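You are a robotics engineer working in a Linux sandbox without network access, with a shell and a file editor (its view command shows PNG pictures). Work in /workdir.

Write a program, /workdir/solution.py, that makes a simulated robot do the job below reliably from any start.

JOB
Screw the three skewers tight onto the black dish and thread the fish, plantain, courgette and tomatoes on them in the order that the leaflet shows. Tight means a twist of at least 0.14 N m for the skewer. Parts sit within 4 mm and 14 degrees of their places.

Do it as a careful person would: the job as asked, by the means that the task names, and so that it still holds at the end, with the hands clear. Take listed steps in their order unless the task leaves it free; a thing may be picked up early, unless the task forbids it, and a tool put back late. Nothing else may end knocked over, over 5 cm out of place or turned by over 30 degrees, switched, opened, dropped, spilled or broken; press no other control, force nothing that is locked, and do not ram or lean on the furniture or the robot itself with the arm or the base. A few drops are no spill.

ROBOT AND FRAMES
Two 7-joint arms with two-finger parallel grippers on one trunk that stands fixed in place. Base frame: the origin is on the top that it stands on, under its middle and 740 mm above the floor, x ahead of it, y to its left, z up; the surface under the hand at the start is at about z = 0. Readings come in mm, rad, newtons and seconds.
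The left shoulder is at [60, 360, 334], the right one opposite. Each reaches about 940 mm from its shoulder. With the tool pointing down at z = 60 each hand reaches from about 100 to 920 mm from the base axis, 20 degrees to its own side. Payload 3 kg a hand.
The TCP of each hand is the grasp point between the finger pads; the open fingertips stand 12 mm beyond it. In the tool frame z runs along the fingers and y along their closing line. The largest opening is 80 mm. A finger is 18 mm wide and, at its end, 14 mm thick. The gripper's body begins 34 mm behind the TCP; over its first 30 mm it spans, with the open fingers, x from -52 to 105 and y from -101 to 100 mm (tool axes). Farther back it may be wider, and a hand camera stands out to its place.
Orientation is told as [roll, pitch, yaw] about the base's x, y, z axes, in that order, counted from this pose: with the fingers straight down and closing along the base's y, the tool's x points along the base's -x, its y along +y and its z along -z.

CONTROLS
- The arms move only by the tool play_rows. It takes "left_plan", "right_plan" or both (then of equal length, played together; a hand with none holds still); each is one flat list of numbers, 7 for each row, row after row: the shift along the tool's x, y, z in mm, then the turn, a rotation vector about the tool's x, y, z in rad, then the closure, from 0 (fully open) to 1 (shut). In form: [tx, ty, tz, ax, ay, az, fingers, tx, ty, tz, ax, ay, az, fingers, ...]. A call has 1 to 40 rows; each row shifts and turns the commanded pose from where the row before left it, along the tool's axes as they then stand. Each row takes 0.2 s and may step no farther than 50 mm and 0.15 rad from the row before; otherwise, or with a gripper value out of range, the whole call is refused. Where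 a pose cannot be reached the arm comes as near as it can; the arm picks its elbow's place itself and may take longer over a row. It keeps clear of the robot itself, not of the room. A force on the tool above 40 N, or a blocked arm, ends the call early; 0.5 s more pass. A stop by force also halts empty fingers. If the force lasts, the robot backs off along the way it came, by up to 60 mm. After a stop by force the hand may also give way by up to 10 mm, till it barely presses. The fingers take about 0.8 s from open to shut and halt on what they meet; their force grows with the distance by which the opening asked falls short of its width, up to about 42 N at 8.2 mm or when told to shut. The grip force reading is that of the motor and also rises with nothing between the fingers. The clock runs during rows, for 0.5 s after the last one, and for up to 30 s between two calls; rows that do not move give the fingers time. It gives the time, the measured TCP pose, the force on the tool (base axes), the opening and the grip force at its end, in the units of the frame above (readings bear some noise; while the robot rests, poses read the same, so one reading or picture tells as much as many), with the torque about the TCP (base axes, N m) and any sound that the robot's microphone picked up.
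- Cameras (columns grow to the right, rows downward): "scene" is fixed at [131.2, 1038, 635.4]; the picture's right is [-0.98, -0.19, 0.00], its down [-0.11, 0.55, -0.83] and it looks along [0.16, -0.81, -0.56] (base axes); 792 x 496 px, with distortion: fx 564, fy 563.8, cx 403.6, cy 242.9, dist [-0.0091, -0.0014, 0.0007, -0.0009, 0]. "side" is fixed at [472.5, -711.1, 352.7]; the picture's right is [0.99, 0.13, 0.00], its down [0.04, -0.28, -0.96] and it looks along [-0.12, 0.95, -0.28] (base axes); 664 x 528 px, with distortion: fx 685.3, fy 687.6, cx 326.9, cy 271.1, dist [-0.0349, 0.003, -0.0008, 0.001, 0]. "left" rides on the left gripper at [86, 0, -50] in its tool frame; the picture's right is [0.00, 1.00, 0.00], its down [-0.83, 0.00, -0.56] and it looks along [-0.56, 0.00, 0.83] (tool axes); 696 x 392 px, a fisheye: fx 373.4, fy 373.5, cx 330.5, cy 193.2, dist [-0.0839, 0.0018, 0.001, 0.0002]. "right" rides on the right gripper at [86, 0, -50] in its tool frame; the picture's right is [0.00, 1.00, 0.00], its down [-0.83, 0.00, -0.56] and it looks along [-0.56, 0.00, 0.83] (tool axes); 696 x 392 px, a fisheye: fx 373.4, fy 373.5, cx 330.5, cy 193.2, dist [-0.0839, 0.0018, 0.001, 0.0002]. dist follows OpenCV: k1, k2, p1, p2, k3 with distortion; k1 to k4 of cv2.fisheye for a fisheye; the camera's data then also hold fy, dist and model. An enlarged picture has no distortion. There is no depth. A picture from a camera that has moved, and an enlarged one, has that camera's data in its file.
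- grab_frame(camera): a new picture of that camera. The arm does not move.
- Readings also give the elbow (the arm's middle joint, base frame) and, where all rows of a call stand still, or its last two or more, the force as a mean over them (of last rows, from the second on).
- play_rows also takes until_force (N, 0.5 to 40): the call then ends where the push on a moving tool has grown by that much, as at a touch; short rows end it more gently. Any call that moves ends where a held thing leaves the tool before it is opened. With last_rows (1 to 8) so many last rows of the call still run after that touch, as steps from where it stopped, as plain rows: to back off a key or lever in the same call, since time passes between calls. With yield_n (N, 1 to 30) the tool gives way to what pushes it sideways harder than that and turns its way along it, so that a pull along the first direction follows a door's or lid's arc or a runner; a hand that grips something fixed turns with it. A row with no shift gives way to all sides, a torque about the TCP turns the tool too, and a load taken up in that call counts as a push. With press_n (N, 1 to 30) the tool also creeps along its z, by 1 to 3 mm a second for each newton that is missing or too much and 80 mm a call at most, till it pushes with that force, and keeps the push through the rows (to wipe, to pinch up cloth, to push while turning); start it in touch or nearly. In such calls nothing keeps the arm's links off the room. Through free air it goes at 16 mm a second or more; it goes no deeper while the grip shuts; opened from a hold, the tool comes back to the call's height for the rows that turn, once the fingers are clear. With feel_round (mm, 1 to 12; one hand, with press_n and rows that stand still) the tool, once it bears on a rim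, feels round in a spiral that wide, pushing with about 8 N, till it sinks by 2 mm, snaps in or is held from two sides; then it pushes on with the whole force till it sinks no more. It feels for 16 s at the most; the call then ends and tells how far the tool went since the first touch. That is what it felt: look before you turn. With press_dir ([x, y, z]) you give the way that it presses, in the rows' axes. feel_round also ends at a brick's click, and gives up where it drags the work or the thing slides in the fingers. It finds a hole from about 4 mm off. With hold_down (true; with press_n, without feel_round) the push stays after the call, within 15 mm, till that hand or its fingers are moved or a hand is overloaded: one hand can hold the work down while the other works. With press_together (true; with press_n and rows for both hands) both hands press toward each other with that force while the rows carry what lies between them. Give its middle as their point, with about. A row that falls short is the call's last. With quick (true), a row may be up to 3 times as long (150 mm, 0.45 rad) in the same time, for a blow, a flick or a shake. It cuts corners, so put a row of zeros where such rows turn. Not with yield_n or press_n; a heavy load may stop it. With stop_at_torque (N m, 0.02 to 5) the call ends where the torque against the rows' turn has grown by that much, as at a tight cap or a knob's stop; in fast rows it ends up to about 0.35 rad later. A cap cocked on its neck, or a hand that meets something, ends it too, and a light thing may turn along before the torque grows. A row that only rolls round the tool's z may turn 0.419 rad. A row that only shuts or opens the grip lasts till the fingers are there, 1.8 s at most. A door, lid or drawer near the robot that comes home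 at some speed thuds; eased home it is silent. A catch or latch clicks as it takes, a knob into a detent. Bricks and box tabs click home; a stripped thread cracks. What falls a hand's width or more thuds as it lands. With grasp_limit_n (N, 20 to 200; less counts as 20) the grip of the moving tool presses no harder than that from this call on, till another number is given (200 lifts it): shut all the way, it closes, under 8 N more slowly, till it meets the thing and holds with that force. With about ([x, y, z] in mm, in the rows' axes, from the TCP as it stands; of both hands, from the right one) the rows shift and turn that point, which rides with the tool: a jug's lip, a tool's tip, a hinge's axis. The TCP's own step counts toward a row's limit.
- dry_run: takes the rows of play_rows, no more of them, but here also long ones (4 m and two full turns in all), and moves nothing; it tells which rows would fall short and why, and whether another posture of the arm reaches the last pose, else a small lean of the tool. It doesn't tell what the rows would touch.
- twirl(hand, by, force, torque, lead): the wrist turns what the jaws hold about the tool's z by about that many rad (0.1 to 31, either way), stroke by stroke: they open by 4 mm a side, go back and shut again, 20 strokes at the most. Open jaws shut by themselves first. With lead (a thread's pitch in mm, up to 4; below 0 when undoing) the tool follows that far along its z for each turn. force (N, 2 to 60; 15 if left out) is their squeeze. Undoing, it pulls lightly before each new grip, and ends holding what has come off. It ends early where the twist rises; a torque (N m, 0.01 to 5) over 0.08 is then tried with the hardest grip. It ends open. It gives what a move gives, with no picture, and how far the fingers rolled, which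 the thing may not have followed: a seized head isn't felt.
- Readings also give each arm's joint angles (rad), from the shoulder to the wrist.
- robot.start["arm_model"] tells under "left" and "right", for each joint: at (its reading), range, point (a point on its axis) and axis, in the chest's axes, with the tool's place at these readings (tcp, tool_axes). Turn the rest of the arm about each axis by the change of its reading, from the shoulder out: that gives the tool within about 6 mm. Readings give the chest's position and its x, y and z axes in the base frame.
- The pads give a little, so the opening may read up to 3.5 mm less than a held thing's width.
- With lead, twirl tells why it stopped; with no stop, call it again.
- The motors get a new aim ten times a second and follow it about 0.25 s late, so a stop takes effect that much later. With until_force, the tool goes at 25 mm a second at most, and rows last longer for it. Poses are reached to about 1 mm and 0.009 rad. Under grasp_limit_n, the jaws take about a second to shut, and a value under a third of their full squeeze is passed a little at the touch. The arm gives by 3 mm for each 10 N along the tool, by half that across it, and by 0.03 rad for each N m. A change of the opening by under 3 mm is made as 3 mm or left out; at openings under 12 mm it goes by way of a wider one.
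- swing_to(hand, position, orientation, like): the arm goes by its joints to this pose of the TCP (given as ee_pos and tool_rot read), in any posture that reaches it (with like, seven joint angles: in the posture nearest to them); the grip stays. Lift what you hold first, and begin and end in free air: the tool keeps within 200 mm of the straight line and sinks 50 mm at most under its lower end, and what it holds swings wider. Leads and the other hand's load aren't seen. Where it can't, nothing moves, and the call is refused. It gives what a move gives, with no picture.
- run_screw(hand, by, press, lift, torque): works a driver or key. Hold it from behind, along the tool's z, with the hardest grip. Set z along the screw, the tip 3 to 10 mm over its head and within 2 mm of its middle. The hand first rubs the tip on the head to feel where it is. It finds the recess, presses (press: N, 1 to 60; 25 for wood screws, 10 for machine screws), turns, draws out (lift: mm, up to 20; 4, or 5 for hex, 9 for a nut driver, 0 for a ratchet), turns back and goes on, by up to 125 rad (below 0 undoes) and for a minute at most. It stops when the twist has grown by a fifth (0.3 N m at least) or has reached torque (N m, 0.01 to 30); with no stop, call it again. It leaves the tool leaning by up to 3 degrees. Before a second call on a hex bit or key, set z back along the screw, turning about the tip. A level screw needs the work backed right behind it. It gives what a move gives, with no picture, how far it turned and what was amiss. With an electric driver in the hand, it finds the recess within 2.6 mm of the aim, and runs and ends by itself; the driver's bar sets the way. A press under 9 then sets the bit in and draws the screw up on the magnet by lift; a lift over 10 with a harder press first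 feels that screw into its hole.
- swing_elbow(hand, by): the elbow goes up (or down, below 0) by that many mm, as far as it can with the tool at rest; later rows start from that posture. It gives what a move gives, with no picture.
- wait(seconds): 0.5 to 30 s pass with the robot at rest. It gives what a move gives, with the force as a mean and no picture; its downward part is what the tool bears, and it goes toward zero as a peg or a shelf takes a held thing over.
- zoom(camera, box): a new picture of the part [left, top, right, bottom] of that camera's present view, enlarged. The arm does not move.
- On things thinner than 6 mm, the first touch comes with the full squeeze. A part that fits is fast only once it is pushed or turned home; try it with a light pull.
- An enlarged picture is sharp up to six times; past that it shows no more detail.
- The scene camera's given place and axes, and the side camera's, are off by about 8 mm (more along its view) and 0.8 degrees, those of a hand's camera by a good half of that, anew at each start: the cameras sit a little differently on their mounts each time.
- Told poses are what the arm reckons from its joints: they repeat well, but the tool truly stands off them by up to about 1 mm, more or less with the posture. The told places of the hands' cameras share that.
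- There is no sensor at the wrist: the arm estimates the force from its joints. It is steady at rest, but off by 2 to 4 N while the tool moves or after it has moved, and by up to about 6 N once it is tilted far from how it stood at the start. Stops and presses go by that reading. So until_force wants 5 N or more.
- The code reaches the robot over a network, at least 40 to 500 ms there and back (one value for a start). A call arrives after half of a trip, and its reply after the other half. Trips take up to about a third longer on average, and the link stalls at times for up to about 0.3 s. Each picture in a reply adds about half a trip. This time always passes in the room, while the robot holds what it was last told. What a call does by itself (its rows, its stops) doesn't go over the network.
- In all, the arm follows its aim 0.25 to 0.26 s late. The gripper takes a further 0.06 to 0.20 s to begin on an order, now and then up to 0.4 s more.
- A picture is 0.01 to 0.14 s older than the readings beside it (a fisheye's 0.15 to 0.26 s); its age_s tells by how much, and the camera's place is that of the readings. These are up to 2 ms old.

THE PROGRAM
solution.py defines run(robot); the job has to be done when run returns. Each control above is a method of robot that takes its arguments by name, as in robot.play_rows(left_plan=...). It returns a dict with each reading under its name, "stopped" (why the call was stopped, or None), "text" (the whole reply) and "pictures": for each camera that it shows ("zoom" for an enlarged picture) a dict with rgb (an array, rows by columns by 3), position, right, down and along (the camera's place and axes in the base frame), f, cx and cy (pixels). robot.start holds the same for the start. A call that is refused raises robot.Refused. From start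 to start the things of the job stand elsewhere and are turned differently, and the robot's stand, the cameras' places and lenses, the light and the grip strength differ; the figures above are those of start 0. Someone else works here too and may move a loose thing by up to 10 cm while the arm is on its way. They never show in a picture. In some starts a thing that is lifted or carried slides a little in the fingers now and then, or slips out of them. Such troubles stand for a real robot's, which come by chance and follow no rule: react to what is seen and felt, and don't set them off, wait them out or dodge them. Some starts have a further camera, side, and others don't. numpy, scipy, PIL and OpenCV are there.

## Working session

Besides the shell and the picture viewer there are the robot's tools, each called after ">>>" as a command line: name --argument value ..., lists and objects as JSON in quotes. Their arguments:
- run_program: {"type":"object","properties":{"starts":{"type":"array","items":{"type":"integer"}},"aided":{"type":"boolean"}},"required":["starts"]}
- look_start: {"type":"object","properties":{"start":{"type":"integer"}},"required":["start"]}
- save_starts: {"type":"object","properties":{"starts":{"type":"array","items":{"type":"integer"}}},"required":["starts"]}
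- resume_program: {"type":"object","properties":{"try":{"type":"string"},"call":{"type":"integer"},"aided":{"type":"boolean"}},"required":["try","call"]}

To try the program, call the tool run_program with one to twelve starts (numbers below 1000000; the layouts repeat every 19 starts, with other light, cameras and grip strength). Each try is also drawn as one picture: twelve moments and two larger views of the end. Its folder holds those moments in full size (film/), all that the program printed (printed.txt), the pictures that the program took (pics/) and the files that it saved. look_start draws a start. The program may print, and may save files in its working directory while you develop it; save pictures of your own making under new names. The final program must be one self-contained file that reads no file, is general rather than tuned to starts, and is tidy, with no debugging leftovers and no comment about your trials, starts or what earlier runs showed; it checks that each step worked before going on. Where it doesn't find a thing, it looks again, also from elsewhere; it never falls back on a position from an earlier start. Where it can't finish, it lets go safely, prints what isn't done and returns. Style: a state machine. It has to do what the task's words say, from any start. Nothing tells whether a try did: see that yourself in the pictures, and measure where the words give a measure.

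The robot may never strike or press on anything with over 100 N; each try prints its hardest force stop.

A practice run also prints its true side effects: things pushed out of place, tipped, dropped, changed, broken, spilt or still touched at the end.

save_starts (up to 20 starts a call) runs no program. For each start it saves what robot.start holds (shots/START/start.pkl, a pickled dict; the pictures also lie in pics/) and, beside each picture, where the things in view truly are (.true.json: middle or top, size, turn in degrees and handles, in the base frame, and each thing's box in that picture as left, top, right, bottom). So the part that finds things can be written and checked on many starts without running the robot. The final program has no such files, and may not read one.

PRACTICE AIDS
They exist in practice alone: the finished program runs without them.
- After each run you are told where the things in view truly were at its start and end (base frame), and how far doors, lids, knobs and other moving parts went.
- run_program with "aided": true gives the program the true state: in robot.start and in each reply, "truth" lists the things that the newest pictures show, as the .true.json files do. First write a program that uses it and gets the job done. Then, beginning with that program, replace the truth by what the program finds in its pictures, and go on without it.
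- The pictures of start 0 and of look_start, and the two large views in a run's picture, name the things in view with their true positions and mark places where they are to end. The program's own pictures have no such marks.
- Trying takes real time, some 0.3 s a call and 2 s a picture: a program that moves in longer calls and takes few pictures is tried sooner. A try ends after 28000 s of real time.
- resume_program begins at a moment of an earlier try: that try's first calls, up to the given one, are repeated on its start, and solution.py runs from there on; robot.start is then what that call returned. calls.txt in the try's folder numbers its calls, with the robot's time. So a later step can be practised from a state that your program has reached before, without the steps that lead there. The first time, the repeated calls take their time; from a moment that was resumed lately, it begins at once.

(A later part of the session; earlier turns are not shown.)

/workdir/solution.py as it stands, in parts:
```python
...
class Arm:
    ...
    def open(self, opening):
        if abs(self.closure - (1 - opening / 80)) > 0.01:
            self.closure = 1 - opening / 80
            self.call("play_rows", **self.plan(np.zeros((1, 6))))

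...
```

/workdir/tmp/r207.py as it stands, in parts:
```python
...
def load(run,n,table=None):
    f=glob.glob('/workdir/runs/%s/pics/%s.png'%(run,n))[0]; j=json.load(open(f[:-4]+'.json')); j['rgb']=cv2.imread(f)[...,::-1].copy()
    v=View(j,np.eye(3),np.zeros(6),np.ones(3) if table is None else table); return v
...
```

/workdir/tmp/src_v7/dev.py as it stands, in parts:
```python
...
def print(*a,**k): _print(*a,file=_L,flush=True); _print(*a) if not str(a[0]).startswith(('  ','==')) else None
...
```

```bash
cd /workdir && cmp solution.py tmp/clean_v8.py && echo same; ls runs/109_start222 runs/109_start222/film; wc -l runs/109_start222/calls.txt; tail -n 60 runs/109_start222/calls.txt | cut -c1-170; grep -n "there is no way" -B45 -A12 solution.py | sed -n 1,110p
```

```text
same
runs/109_start222:
calls.txt
film
film.png
pics
printed.txt
solution.py

runs/109_start222/film:
00_0s.png
01_37s.png
02_96s.png
03_141s.png
04_255s.png
05_450s.png
06_691s.png
07_1080s.png
08_1261s.png
09_1474s.png
10_1814s.png
11_2061s.png
1401 runs/109_start222/calls.txt
1342 1992.6 s grab_frame
1343 1992.7 s zoom
1344 1996.0 s swing_to
1345 1997.1 s wait
1346 1997.2 s grab_frame
1347 1997.3 s zoom
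1348 2000.0 s swing_to
1349 2001.1 s wait
1350 2001.1 s grab_frame
1351 2001.2 s zoom
1352 2004.6 s swing_to
1353 2005.7 s wait
1354 2005.7 s grab_frame
1355 2005.8 s zoom
1356 2008.6 s swing_to
1357 2009.6 s wait
1358 2009.7 s grab_frame
1359 2009.8 s zoom
1360 2013.1 s swing_to
1361 2014.2 s wait
1362 2014.3 s grab_frame
1363 2014.4 s zoom
1364 2017.1 s swing_to
1365 2018.2 s wait
1366 2018.3 s grab_frame
1367 2018.5 s zoom
1368 2021.8 s swing_to
1369 2022.9 s wait
1370 2022.9 s grab_frame
1371 2023.1 s zoom
1372 2025.8 s swing_to
1373 2026.9 s wait
1374 2026.9 s grab_frame
1375 2027.0 s zoom
1376 2030.4 s swing_to
1377 2031.5 s wait
1378 2031.5 s grab_frame
1379 2031.6 s zoom
1380 2034.4 s swing_to
1381 2035.5 s wait
1382 2035.5 s grab_frame
1383 2035.6 s zoom
1384 2039.0 s swing_to
1385 2040.1 s wait
1386 2040.1 s grab_frame
1387 2040.2 s zoom
1388 2043.0 s swing_to
1389 2044.0 s wait
1390 2044.1 s grab_frame
1391 2044.2 s zoom
1392 2047.5 s swing_to
1393 2048.6 s wait
1394 2048.7 s grab_frame
1395 2048.8 s zoom
1396 2051.5 s swing_to
1397 2052.6 s wait
1398 2052.7 s grab_frame
1399 2052.8 s zoom
1400 2057.4 s swing_to
1401 2060.7 s swing_to
1439-
1440-    def __init__(self, robot):
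1441-        self.robot = robot
1442-        self.arms = [Arm(robot, "left"), Arm(robot, "right")]
1443-        for arm, other in (self.arms, self.arms[::-1]):
1444-            arm.bounds = robot_bounds(other)
1445-        self.arm = self.arms[0]
1446-        self.scene = Scene(RECIPES)
1447-        self.post = self.thing = self.held = self.grasp = self.descent = None
1448-        self.goal, self.barred = np.zeros(3), []  # where the hand went last, and where it then struck something
1449-        self.lifted = False
1450-        self.surveys = self.troubles = self.misses = 0
1451-
1452-    def run(self, state):
1453-        while state:
1454-            try:
1455-                state = state()
1456-            except (Trouble, self.robot.Refused, np.linalg.LinAlgError, cv2.error) as trouble:
1457-                print(f"{state.__name__}: {trouble}")
1458-                self.troubles += 1
1459-                if "passed its limit" in str(trouble):
1460-                    self.barred.append(self.goal)
1461-                    self.troubles += MOST_TROUBLES / 2
1462-                state = self.recover if self.troubles < MOST_TROUBLES + 6 else self.report
1463-
1464-    # Getting about
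1465-
1466-    def use(self, arm):
1467-        """Makes this the working arm, with the other one out of its way."""
1468-        for other in self.arms:
1469-            if other is not arm:
1470-                self.park(other)
1471-        self.arm = arm
1472-
1473-    def arm_near(self, point):
1474-        return self.arms[int(point[1] < 0)]
1475-
1476-    def park(self, arm):
1477-        if not arm.parked:
1478-            self.arm = arm
1479-            if not any(self.go(*pose) for pose in arm.parking):
1480-                raise Trouble(f"the {arm.side} arm has no way aside")
1481-            arm.parked = True
1482-
1483-    def go(self, p, R):
1484:        """Brings the working hand to a pose in free air; False where there is no way."""
1485-        arm, boxes = self.arm, hand_boxes(80)
1486-        goal = arm.joints.posture(p, R)
1487-        if goal is None or any(np.linalg.norm(p - place) < 80 for place in self.barred):
1488-            return False
1489-        self.goal = p
1490-        if self.held:
1491-            load = self.held.balls()[:, :3]
1492-            boxes = np.r_[boxes, [[load.min(axis=0) - 5, load.max(axis=0) + 5]]]
1493-        arm.rise(cruise(self.held))
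1494-        for stops in routes(arm, self.scene.obstacles(self.held and self.thing), goal, boxes):
1495-            if all(arm.swing(*arm.joints.forward(q)[:2], q) for q in stops[:-1]):
1496-                return arm.swing(p, R, goal)
--
1806-            glimpse = self.scene.glimpse(arm.picture(), thing, thing.centre, 9)
1807-            centre, _, quality = adjusted([glimpse], thing.centre, thing.axes, 3 * np.eye(3)[:2])
1808-        if quality < 0.4 or np.linalg.norm(centre - thing.centre) > 4:
1809-            self.withdraw()
1810-            thing.failures += 0.5
1811-            self.troubles += 0.25
1812-            return self.locate
1813-        shift = (centre - thing.centre) / 2
1814-        thing.centre, grasp.p = thing.centre + shift, grasp.p + shift
1815-        if self.lower(step=5) > 3:
1816-            return self.miss
1817-        arm.grip(grasp.held)
1818-        if not self.holds(grasp.held):
1819-            return self.miss
1820-        if thing.kind is SKEWER and not thing.lies() and self.scene.boards[0].covers(thing.centre):
1821-            self.scene.pegs.append(balls([*thing.centre[:2], PEG_TOP - 4], 4))
1822-        self.grasp, self.held, self.lifted = grasp, grasp.held, True
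1823-        self.held.centre += (grasp.p - arm.pose()[0]) @ grasp.R * [1, 0, 1]
1824-        if self.scene.dish.covers(thing.centre) and thing.kind is not SKEWER:
1825-            for share in (1 / 8, 1):  # steeply at first, so as not to drag the dish by its rim
1826-                arm.move(grasp.p + share * (grasp.ready - grasp.p) + 10 * UP, grasp.R, 6)
1827-        self.withdraw()
1828-        if thing.kind is FISH and arm.read("opening") > self.held.breadth() + 1.8:
1829-            print("pick: the fish sits askew in the fingers")
1830-            return self.set_down
1831-        return self.carry
1832-
1833-    def miss(self):
1834-        """Backs off from a grasp that failed, so as to try another."""
1835-        print(f"pick: the fingers did not get the {self.thing.kind.name}")
1836-        self.thing.missed.append(self.descent.R[:, 1])
1837-        self.thing.failures += 0.5
1838-        self.troubles += 0.5
1839-        self.release(self.descent.opening)
1840-        return self.locate
1841-
1842-    def make_room(self):
1843-        """Where the hand has no way to a thing or a post: measures the things round it, then moves one aside."""
1844-        goal = self.thing or self.post
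1845-        near = self.scene.neighbours(goal.balls() if self.thing else goal.balls(self.scene.dish))
1846-        unmeasured = [thing for thing in near if thing.axes is None]
1847-        for thing in unmeasured:
1848-            self.measure(thing)
1849-        if unmeasured:
1850-            return self.pick if self.thing else self.choose
1851:        print(f"make_room: there is no way to the {self.thing.kind.name if self.thing else 'skewer'}")
1852-        goal.failures += 3
1853-        self.troubles += 0.5
1854-        if not near or goal.failures < 6:
1855-            return self.choose
1856-        return self.move_aside(min(near, key=lambda thing: thing.failures))
```

View /workdir/runs/109_start222/film.png

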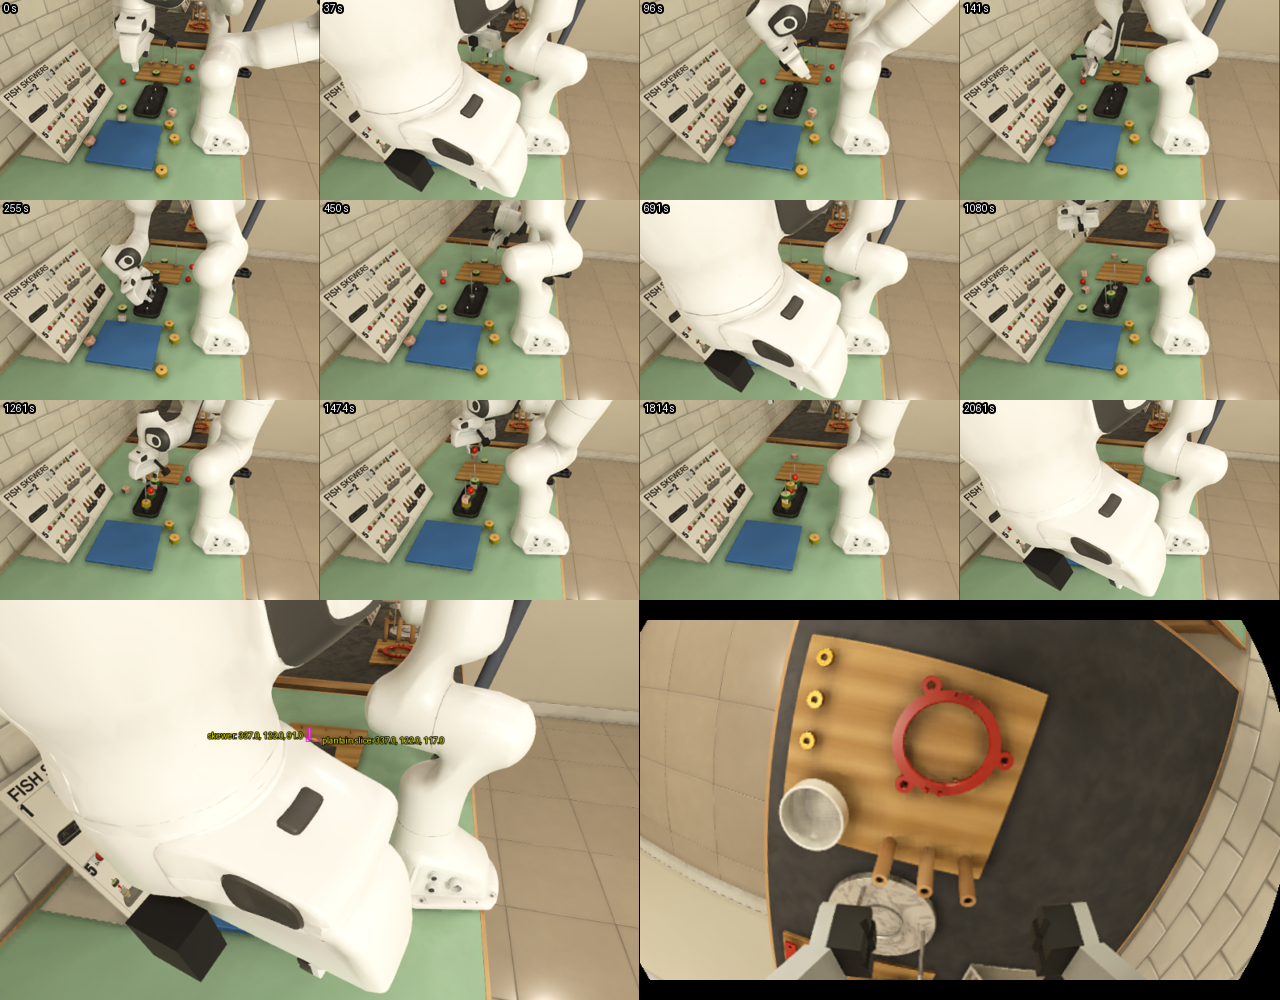

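```bash
cd /workdir && ls runs/109_start222/pics | grep png | tail -n 130 | tr '\n' ' '; echo; python - <<'E'
import glob, json, numpy as np
from PIL import Image, ImageDraw
P=np.array([127,-301,14.])
out=[]
for j in sorted(glob.glob('runs/109_start222/pics/*.json'), key=lambda s:int(s.split('/')[-1].split('_')[0]))[-160:]:
    if 'zoom' in j or 'true' in j: continue
    d=json.load(open(j))
    try:
        v=P-np.array(d['position']); a=v@np.array(d['along']); r=v@np.array(d['right']); dn=v@np.array(d['down'])
    except Exception as e:
        print(j,list(d)); break
    if a>0 and abs(r/a)<0.9 and abs(dn/a)<0.45: out.append((j,round(np.linalg.norm(v))))
print(out)
sel=out[-4:]
if sel:
    ims=[Image.open(j.replace('.json','.png')).convert('RGB') for j,_ in sel]
    W,H=696,392
    s=Image.new('RGB',(2*W,2*H))
    for i,im in enumerate(ims): s.paste(im.resize((W,H)),((i%2)*W,(i//2)*H))
    s.save('tmp/a.png')
E
grep -nE "start [0-9]|trial|earlier run|open\(|imwrite|\.save\(|pickle|truth" solution.py | head
```

```text
400_right.png 404_right.png 407_right.png 410_right.png 411_zoom.png 414_right.png 415_zoom.png 421_right.png 429_right.png 430_zoom.png 433_right.png 434_zoom.png 448_right.png 461_right.png 462_zoom.png 468_right.png 469_zoom.png 475_right.png 476_zoom.png 479_right.png 480_zoom.png 486_right.png 495_right.png 498_right.png 507_right.png 508_zoom.png 512_left.png 513_zoom.png 516_left.png 517_zoom.png 523_left.png 529_left.png 530_zoom.png 533_left.png 534_zoom.png 540_left.png 580_left.png 581_zoom.png 584_left.png 585_zoom.png 588_left.png 589_zoom.png 595_left.png 627_left.png 628_zoom.png 631_left.png 632_zoom.png 635_left.png 636_zoom.png 643_left.png 666_left.png 669_left.png 678_left.png 679_zoom.png 682_left.png 683_zoom.png 688_left.png 689_zoom.png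 692_left.png 693_zoom.png 699_left.png 707_left.png 710_left.png 718_left.png 719_zoom.png 723_left.png 724_zoom.png 727_left.png 728_zoom.png 734_left.png 743_left.png 746_left.png 755_left.png 756_zoom.png 760_left.png 761_zoom.png 764_left.png 765_zoom.png 771_left.png 785_left.png 788_left.png 791_left.png 796_left.png 803_left.png 804_zoom.png 808_left.png 809_zoom.png 812_left.png 813_zoom.png 819_left.png 841_left.png 844_left.png 855_left.png 856_zoom.png 859_left.png 860_zoom.png 863_left.png 864_zoom.png 868_left.png 869_zoom.png 872_left.png 873_zoom.png 879_left.png 901_left.png 902_left.png 904_left.png 907_left.png 908_zoom.png 911_left.png 912_zoom.png 915_left.png 916_zoom.png 921_left.png 924_left.png 927_left.png 930_left.png 935_right.png 938_right.png 941_right.png 944_right.png 948_left.png 949_zoom.png 952_left.png 953_zoom.png 959_left.png 981_left.png 984_left.png 987_left.png 993_left.png 999_left.png 
[('runs/109_start222/pics/930_left.json', 682), ('runs/109_start222/pics/935_right.json', 625), ('runs/109_start222/pics/944_right.json', 572), ('runs/109_start222/pics/952_left.json', 463), ('runs/109_start222/pics/1008_left.json', 397), ('runs/109_start222/pics/1023_left.json', 390), ('runs/109_start222/pics/1048_left.json', 730), ('runs/109_start222/pics/1053_right.json', 595), ('runs/109_start222/pics/1062_right.json', 585), ('runs/109_start222/pics/1114_right.json', 577), ('runs/109_start222/pics/1123_right.json', 610), ('runs/109_start222/pics/1185_left.json', 729), ('runs/109_start222/pics/1188_left.json', 716), ('runs/109_start222/pics/1211_left.json', 733), ('runs/109_start222/pics/1216_left.json', 369), ('runs/109_start222/pics/1220_left.json', 398), ('runs/109_start222/pics/1227_left.json', 239), ('runs/109_start222/pics/1240_left.json',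 336), ('runs/109_start222/pics/1242_left.json', 336), ('runs/109_start222/pics/1245_left.json', 336), ('runs/109_start222/pics/1271_left.json', 682), ('runs/109_start222/pics/1275_right.json', 625), ('runs/109_start222/pics/1284_right.json', 571), ('runs/109_start222/pics/1343_left.json', 331), ('runs/109_start222/pics/1348_left.json', 362), ('runs/109_start222/pics/1389_left.json', 332), ('runs/109_start222/pics/1393_left.json', 365), ('runs/109_start222/pics/1397_left.json', 332), ('runs/109_start222/pics/1401_left.json', 364), ('runs/109_start222/pics/1405_left.json', 333), ('runs/109_start222/pics/1409_left.json', 364), ('runs/109_start222/pics/1413_left.json', 333), ('runs/109_start222/pics/1417_left.json', 364), ('runs/109_start222/pics/1422_left.json', 332), ('runs/109_start222/pics/1426_left.json', 365), ('runs/109_start222/pics/1430_left.json', 333), ('runs/109_start222/pics/1434_left.json', 364), ('runs/109_start222/pics/1438_left.json', 333), ('runs/109_start222/pics/1442_left.json', 364), ('runs/109_start222/pics/1446_left.json', 332), ('runs/109_start222/pics/1450_left.json', 364), ('runs/109_start222/pics/1454_left.json', 332), ('runs/109_start222/pics/1458_left.json', 364)]
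421:    trials = [turn("z", way) @ turn("y", tilt) @ turn("z", spin) for tilt, way in tilts for spin in spins]
422:    trials.sort(key=lambda axes: sum(np.log1p((g.misfit(middle, axes) / 2) ** 2).sum() for g in glimpses))
423:    fits = [adjusted(glimpses, middle, axes, 5 * np.eye(3), 0.3 * np.eye(3)) for axes in trials[:4]]
627:    def open(self, opening):
649:        self.open(widest + 5)
1506:                arm.open(descent.opening)
1535:        self.arm.open(opening)
1599:            arm.open(80)
1733:        self.arm.open(80)
1995:            arm.open(34)
```

View /workdir/tmp/a.png

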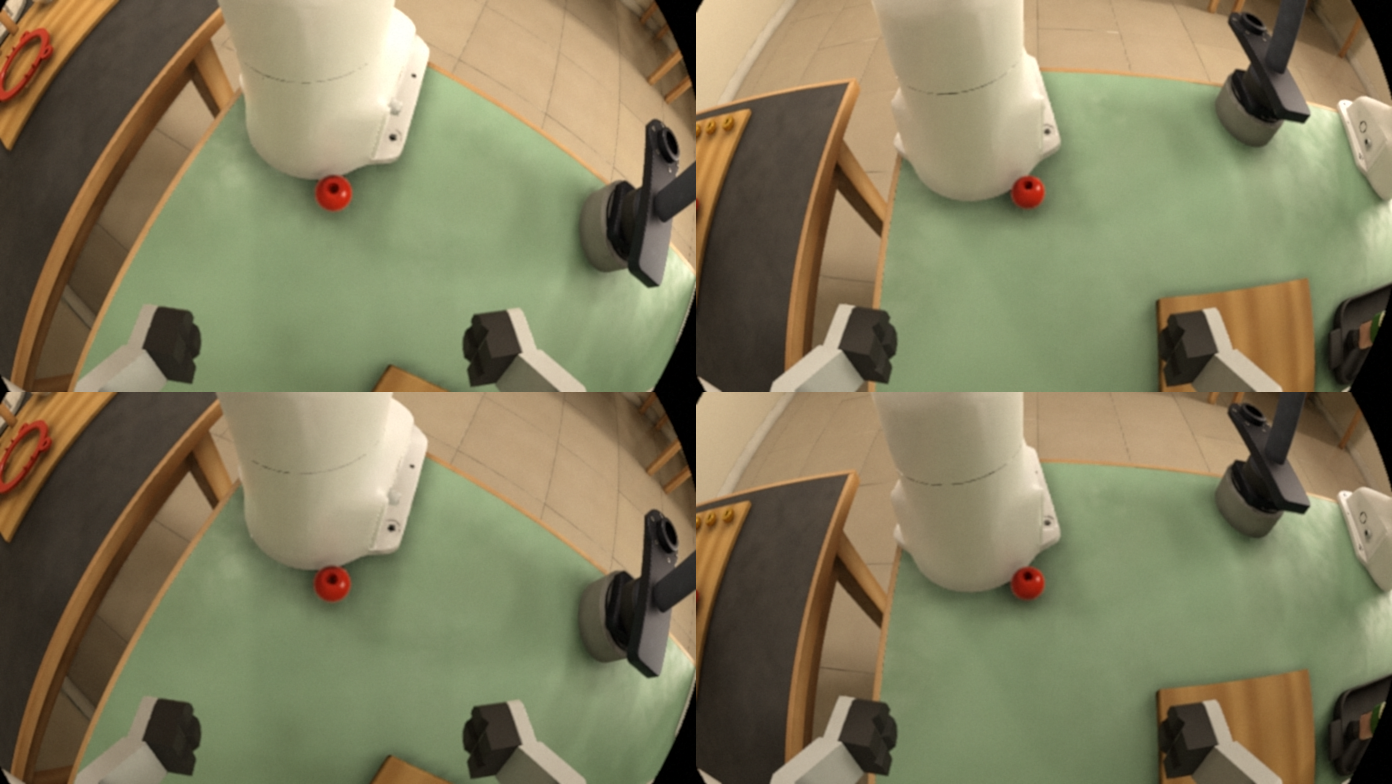

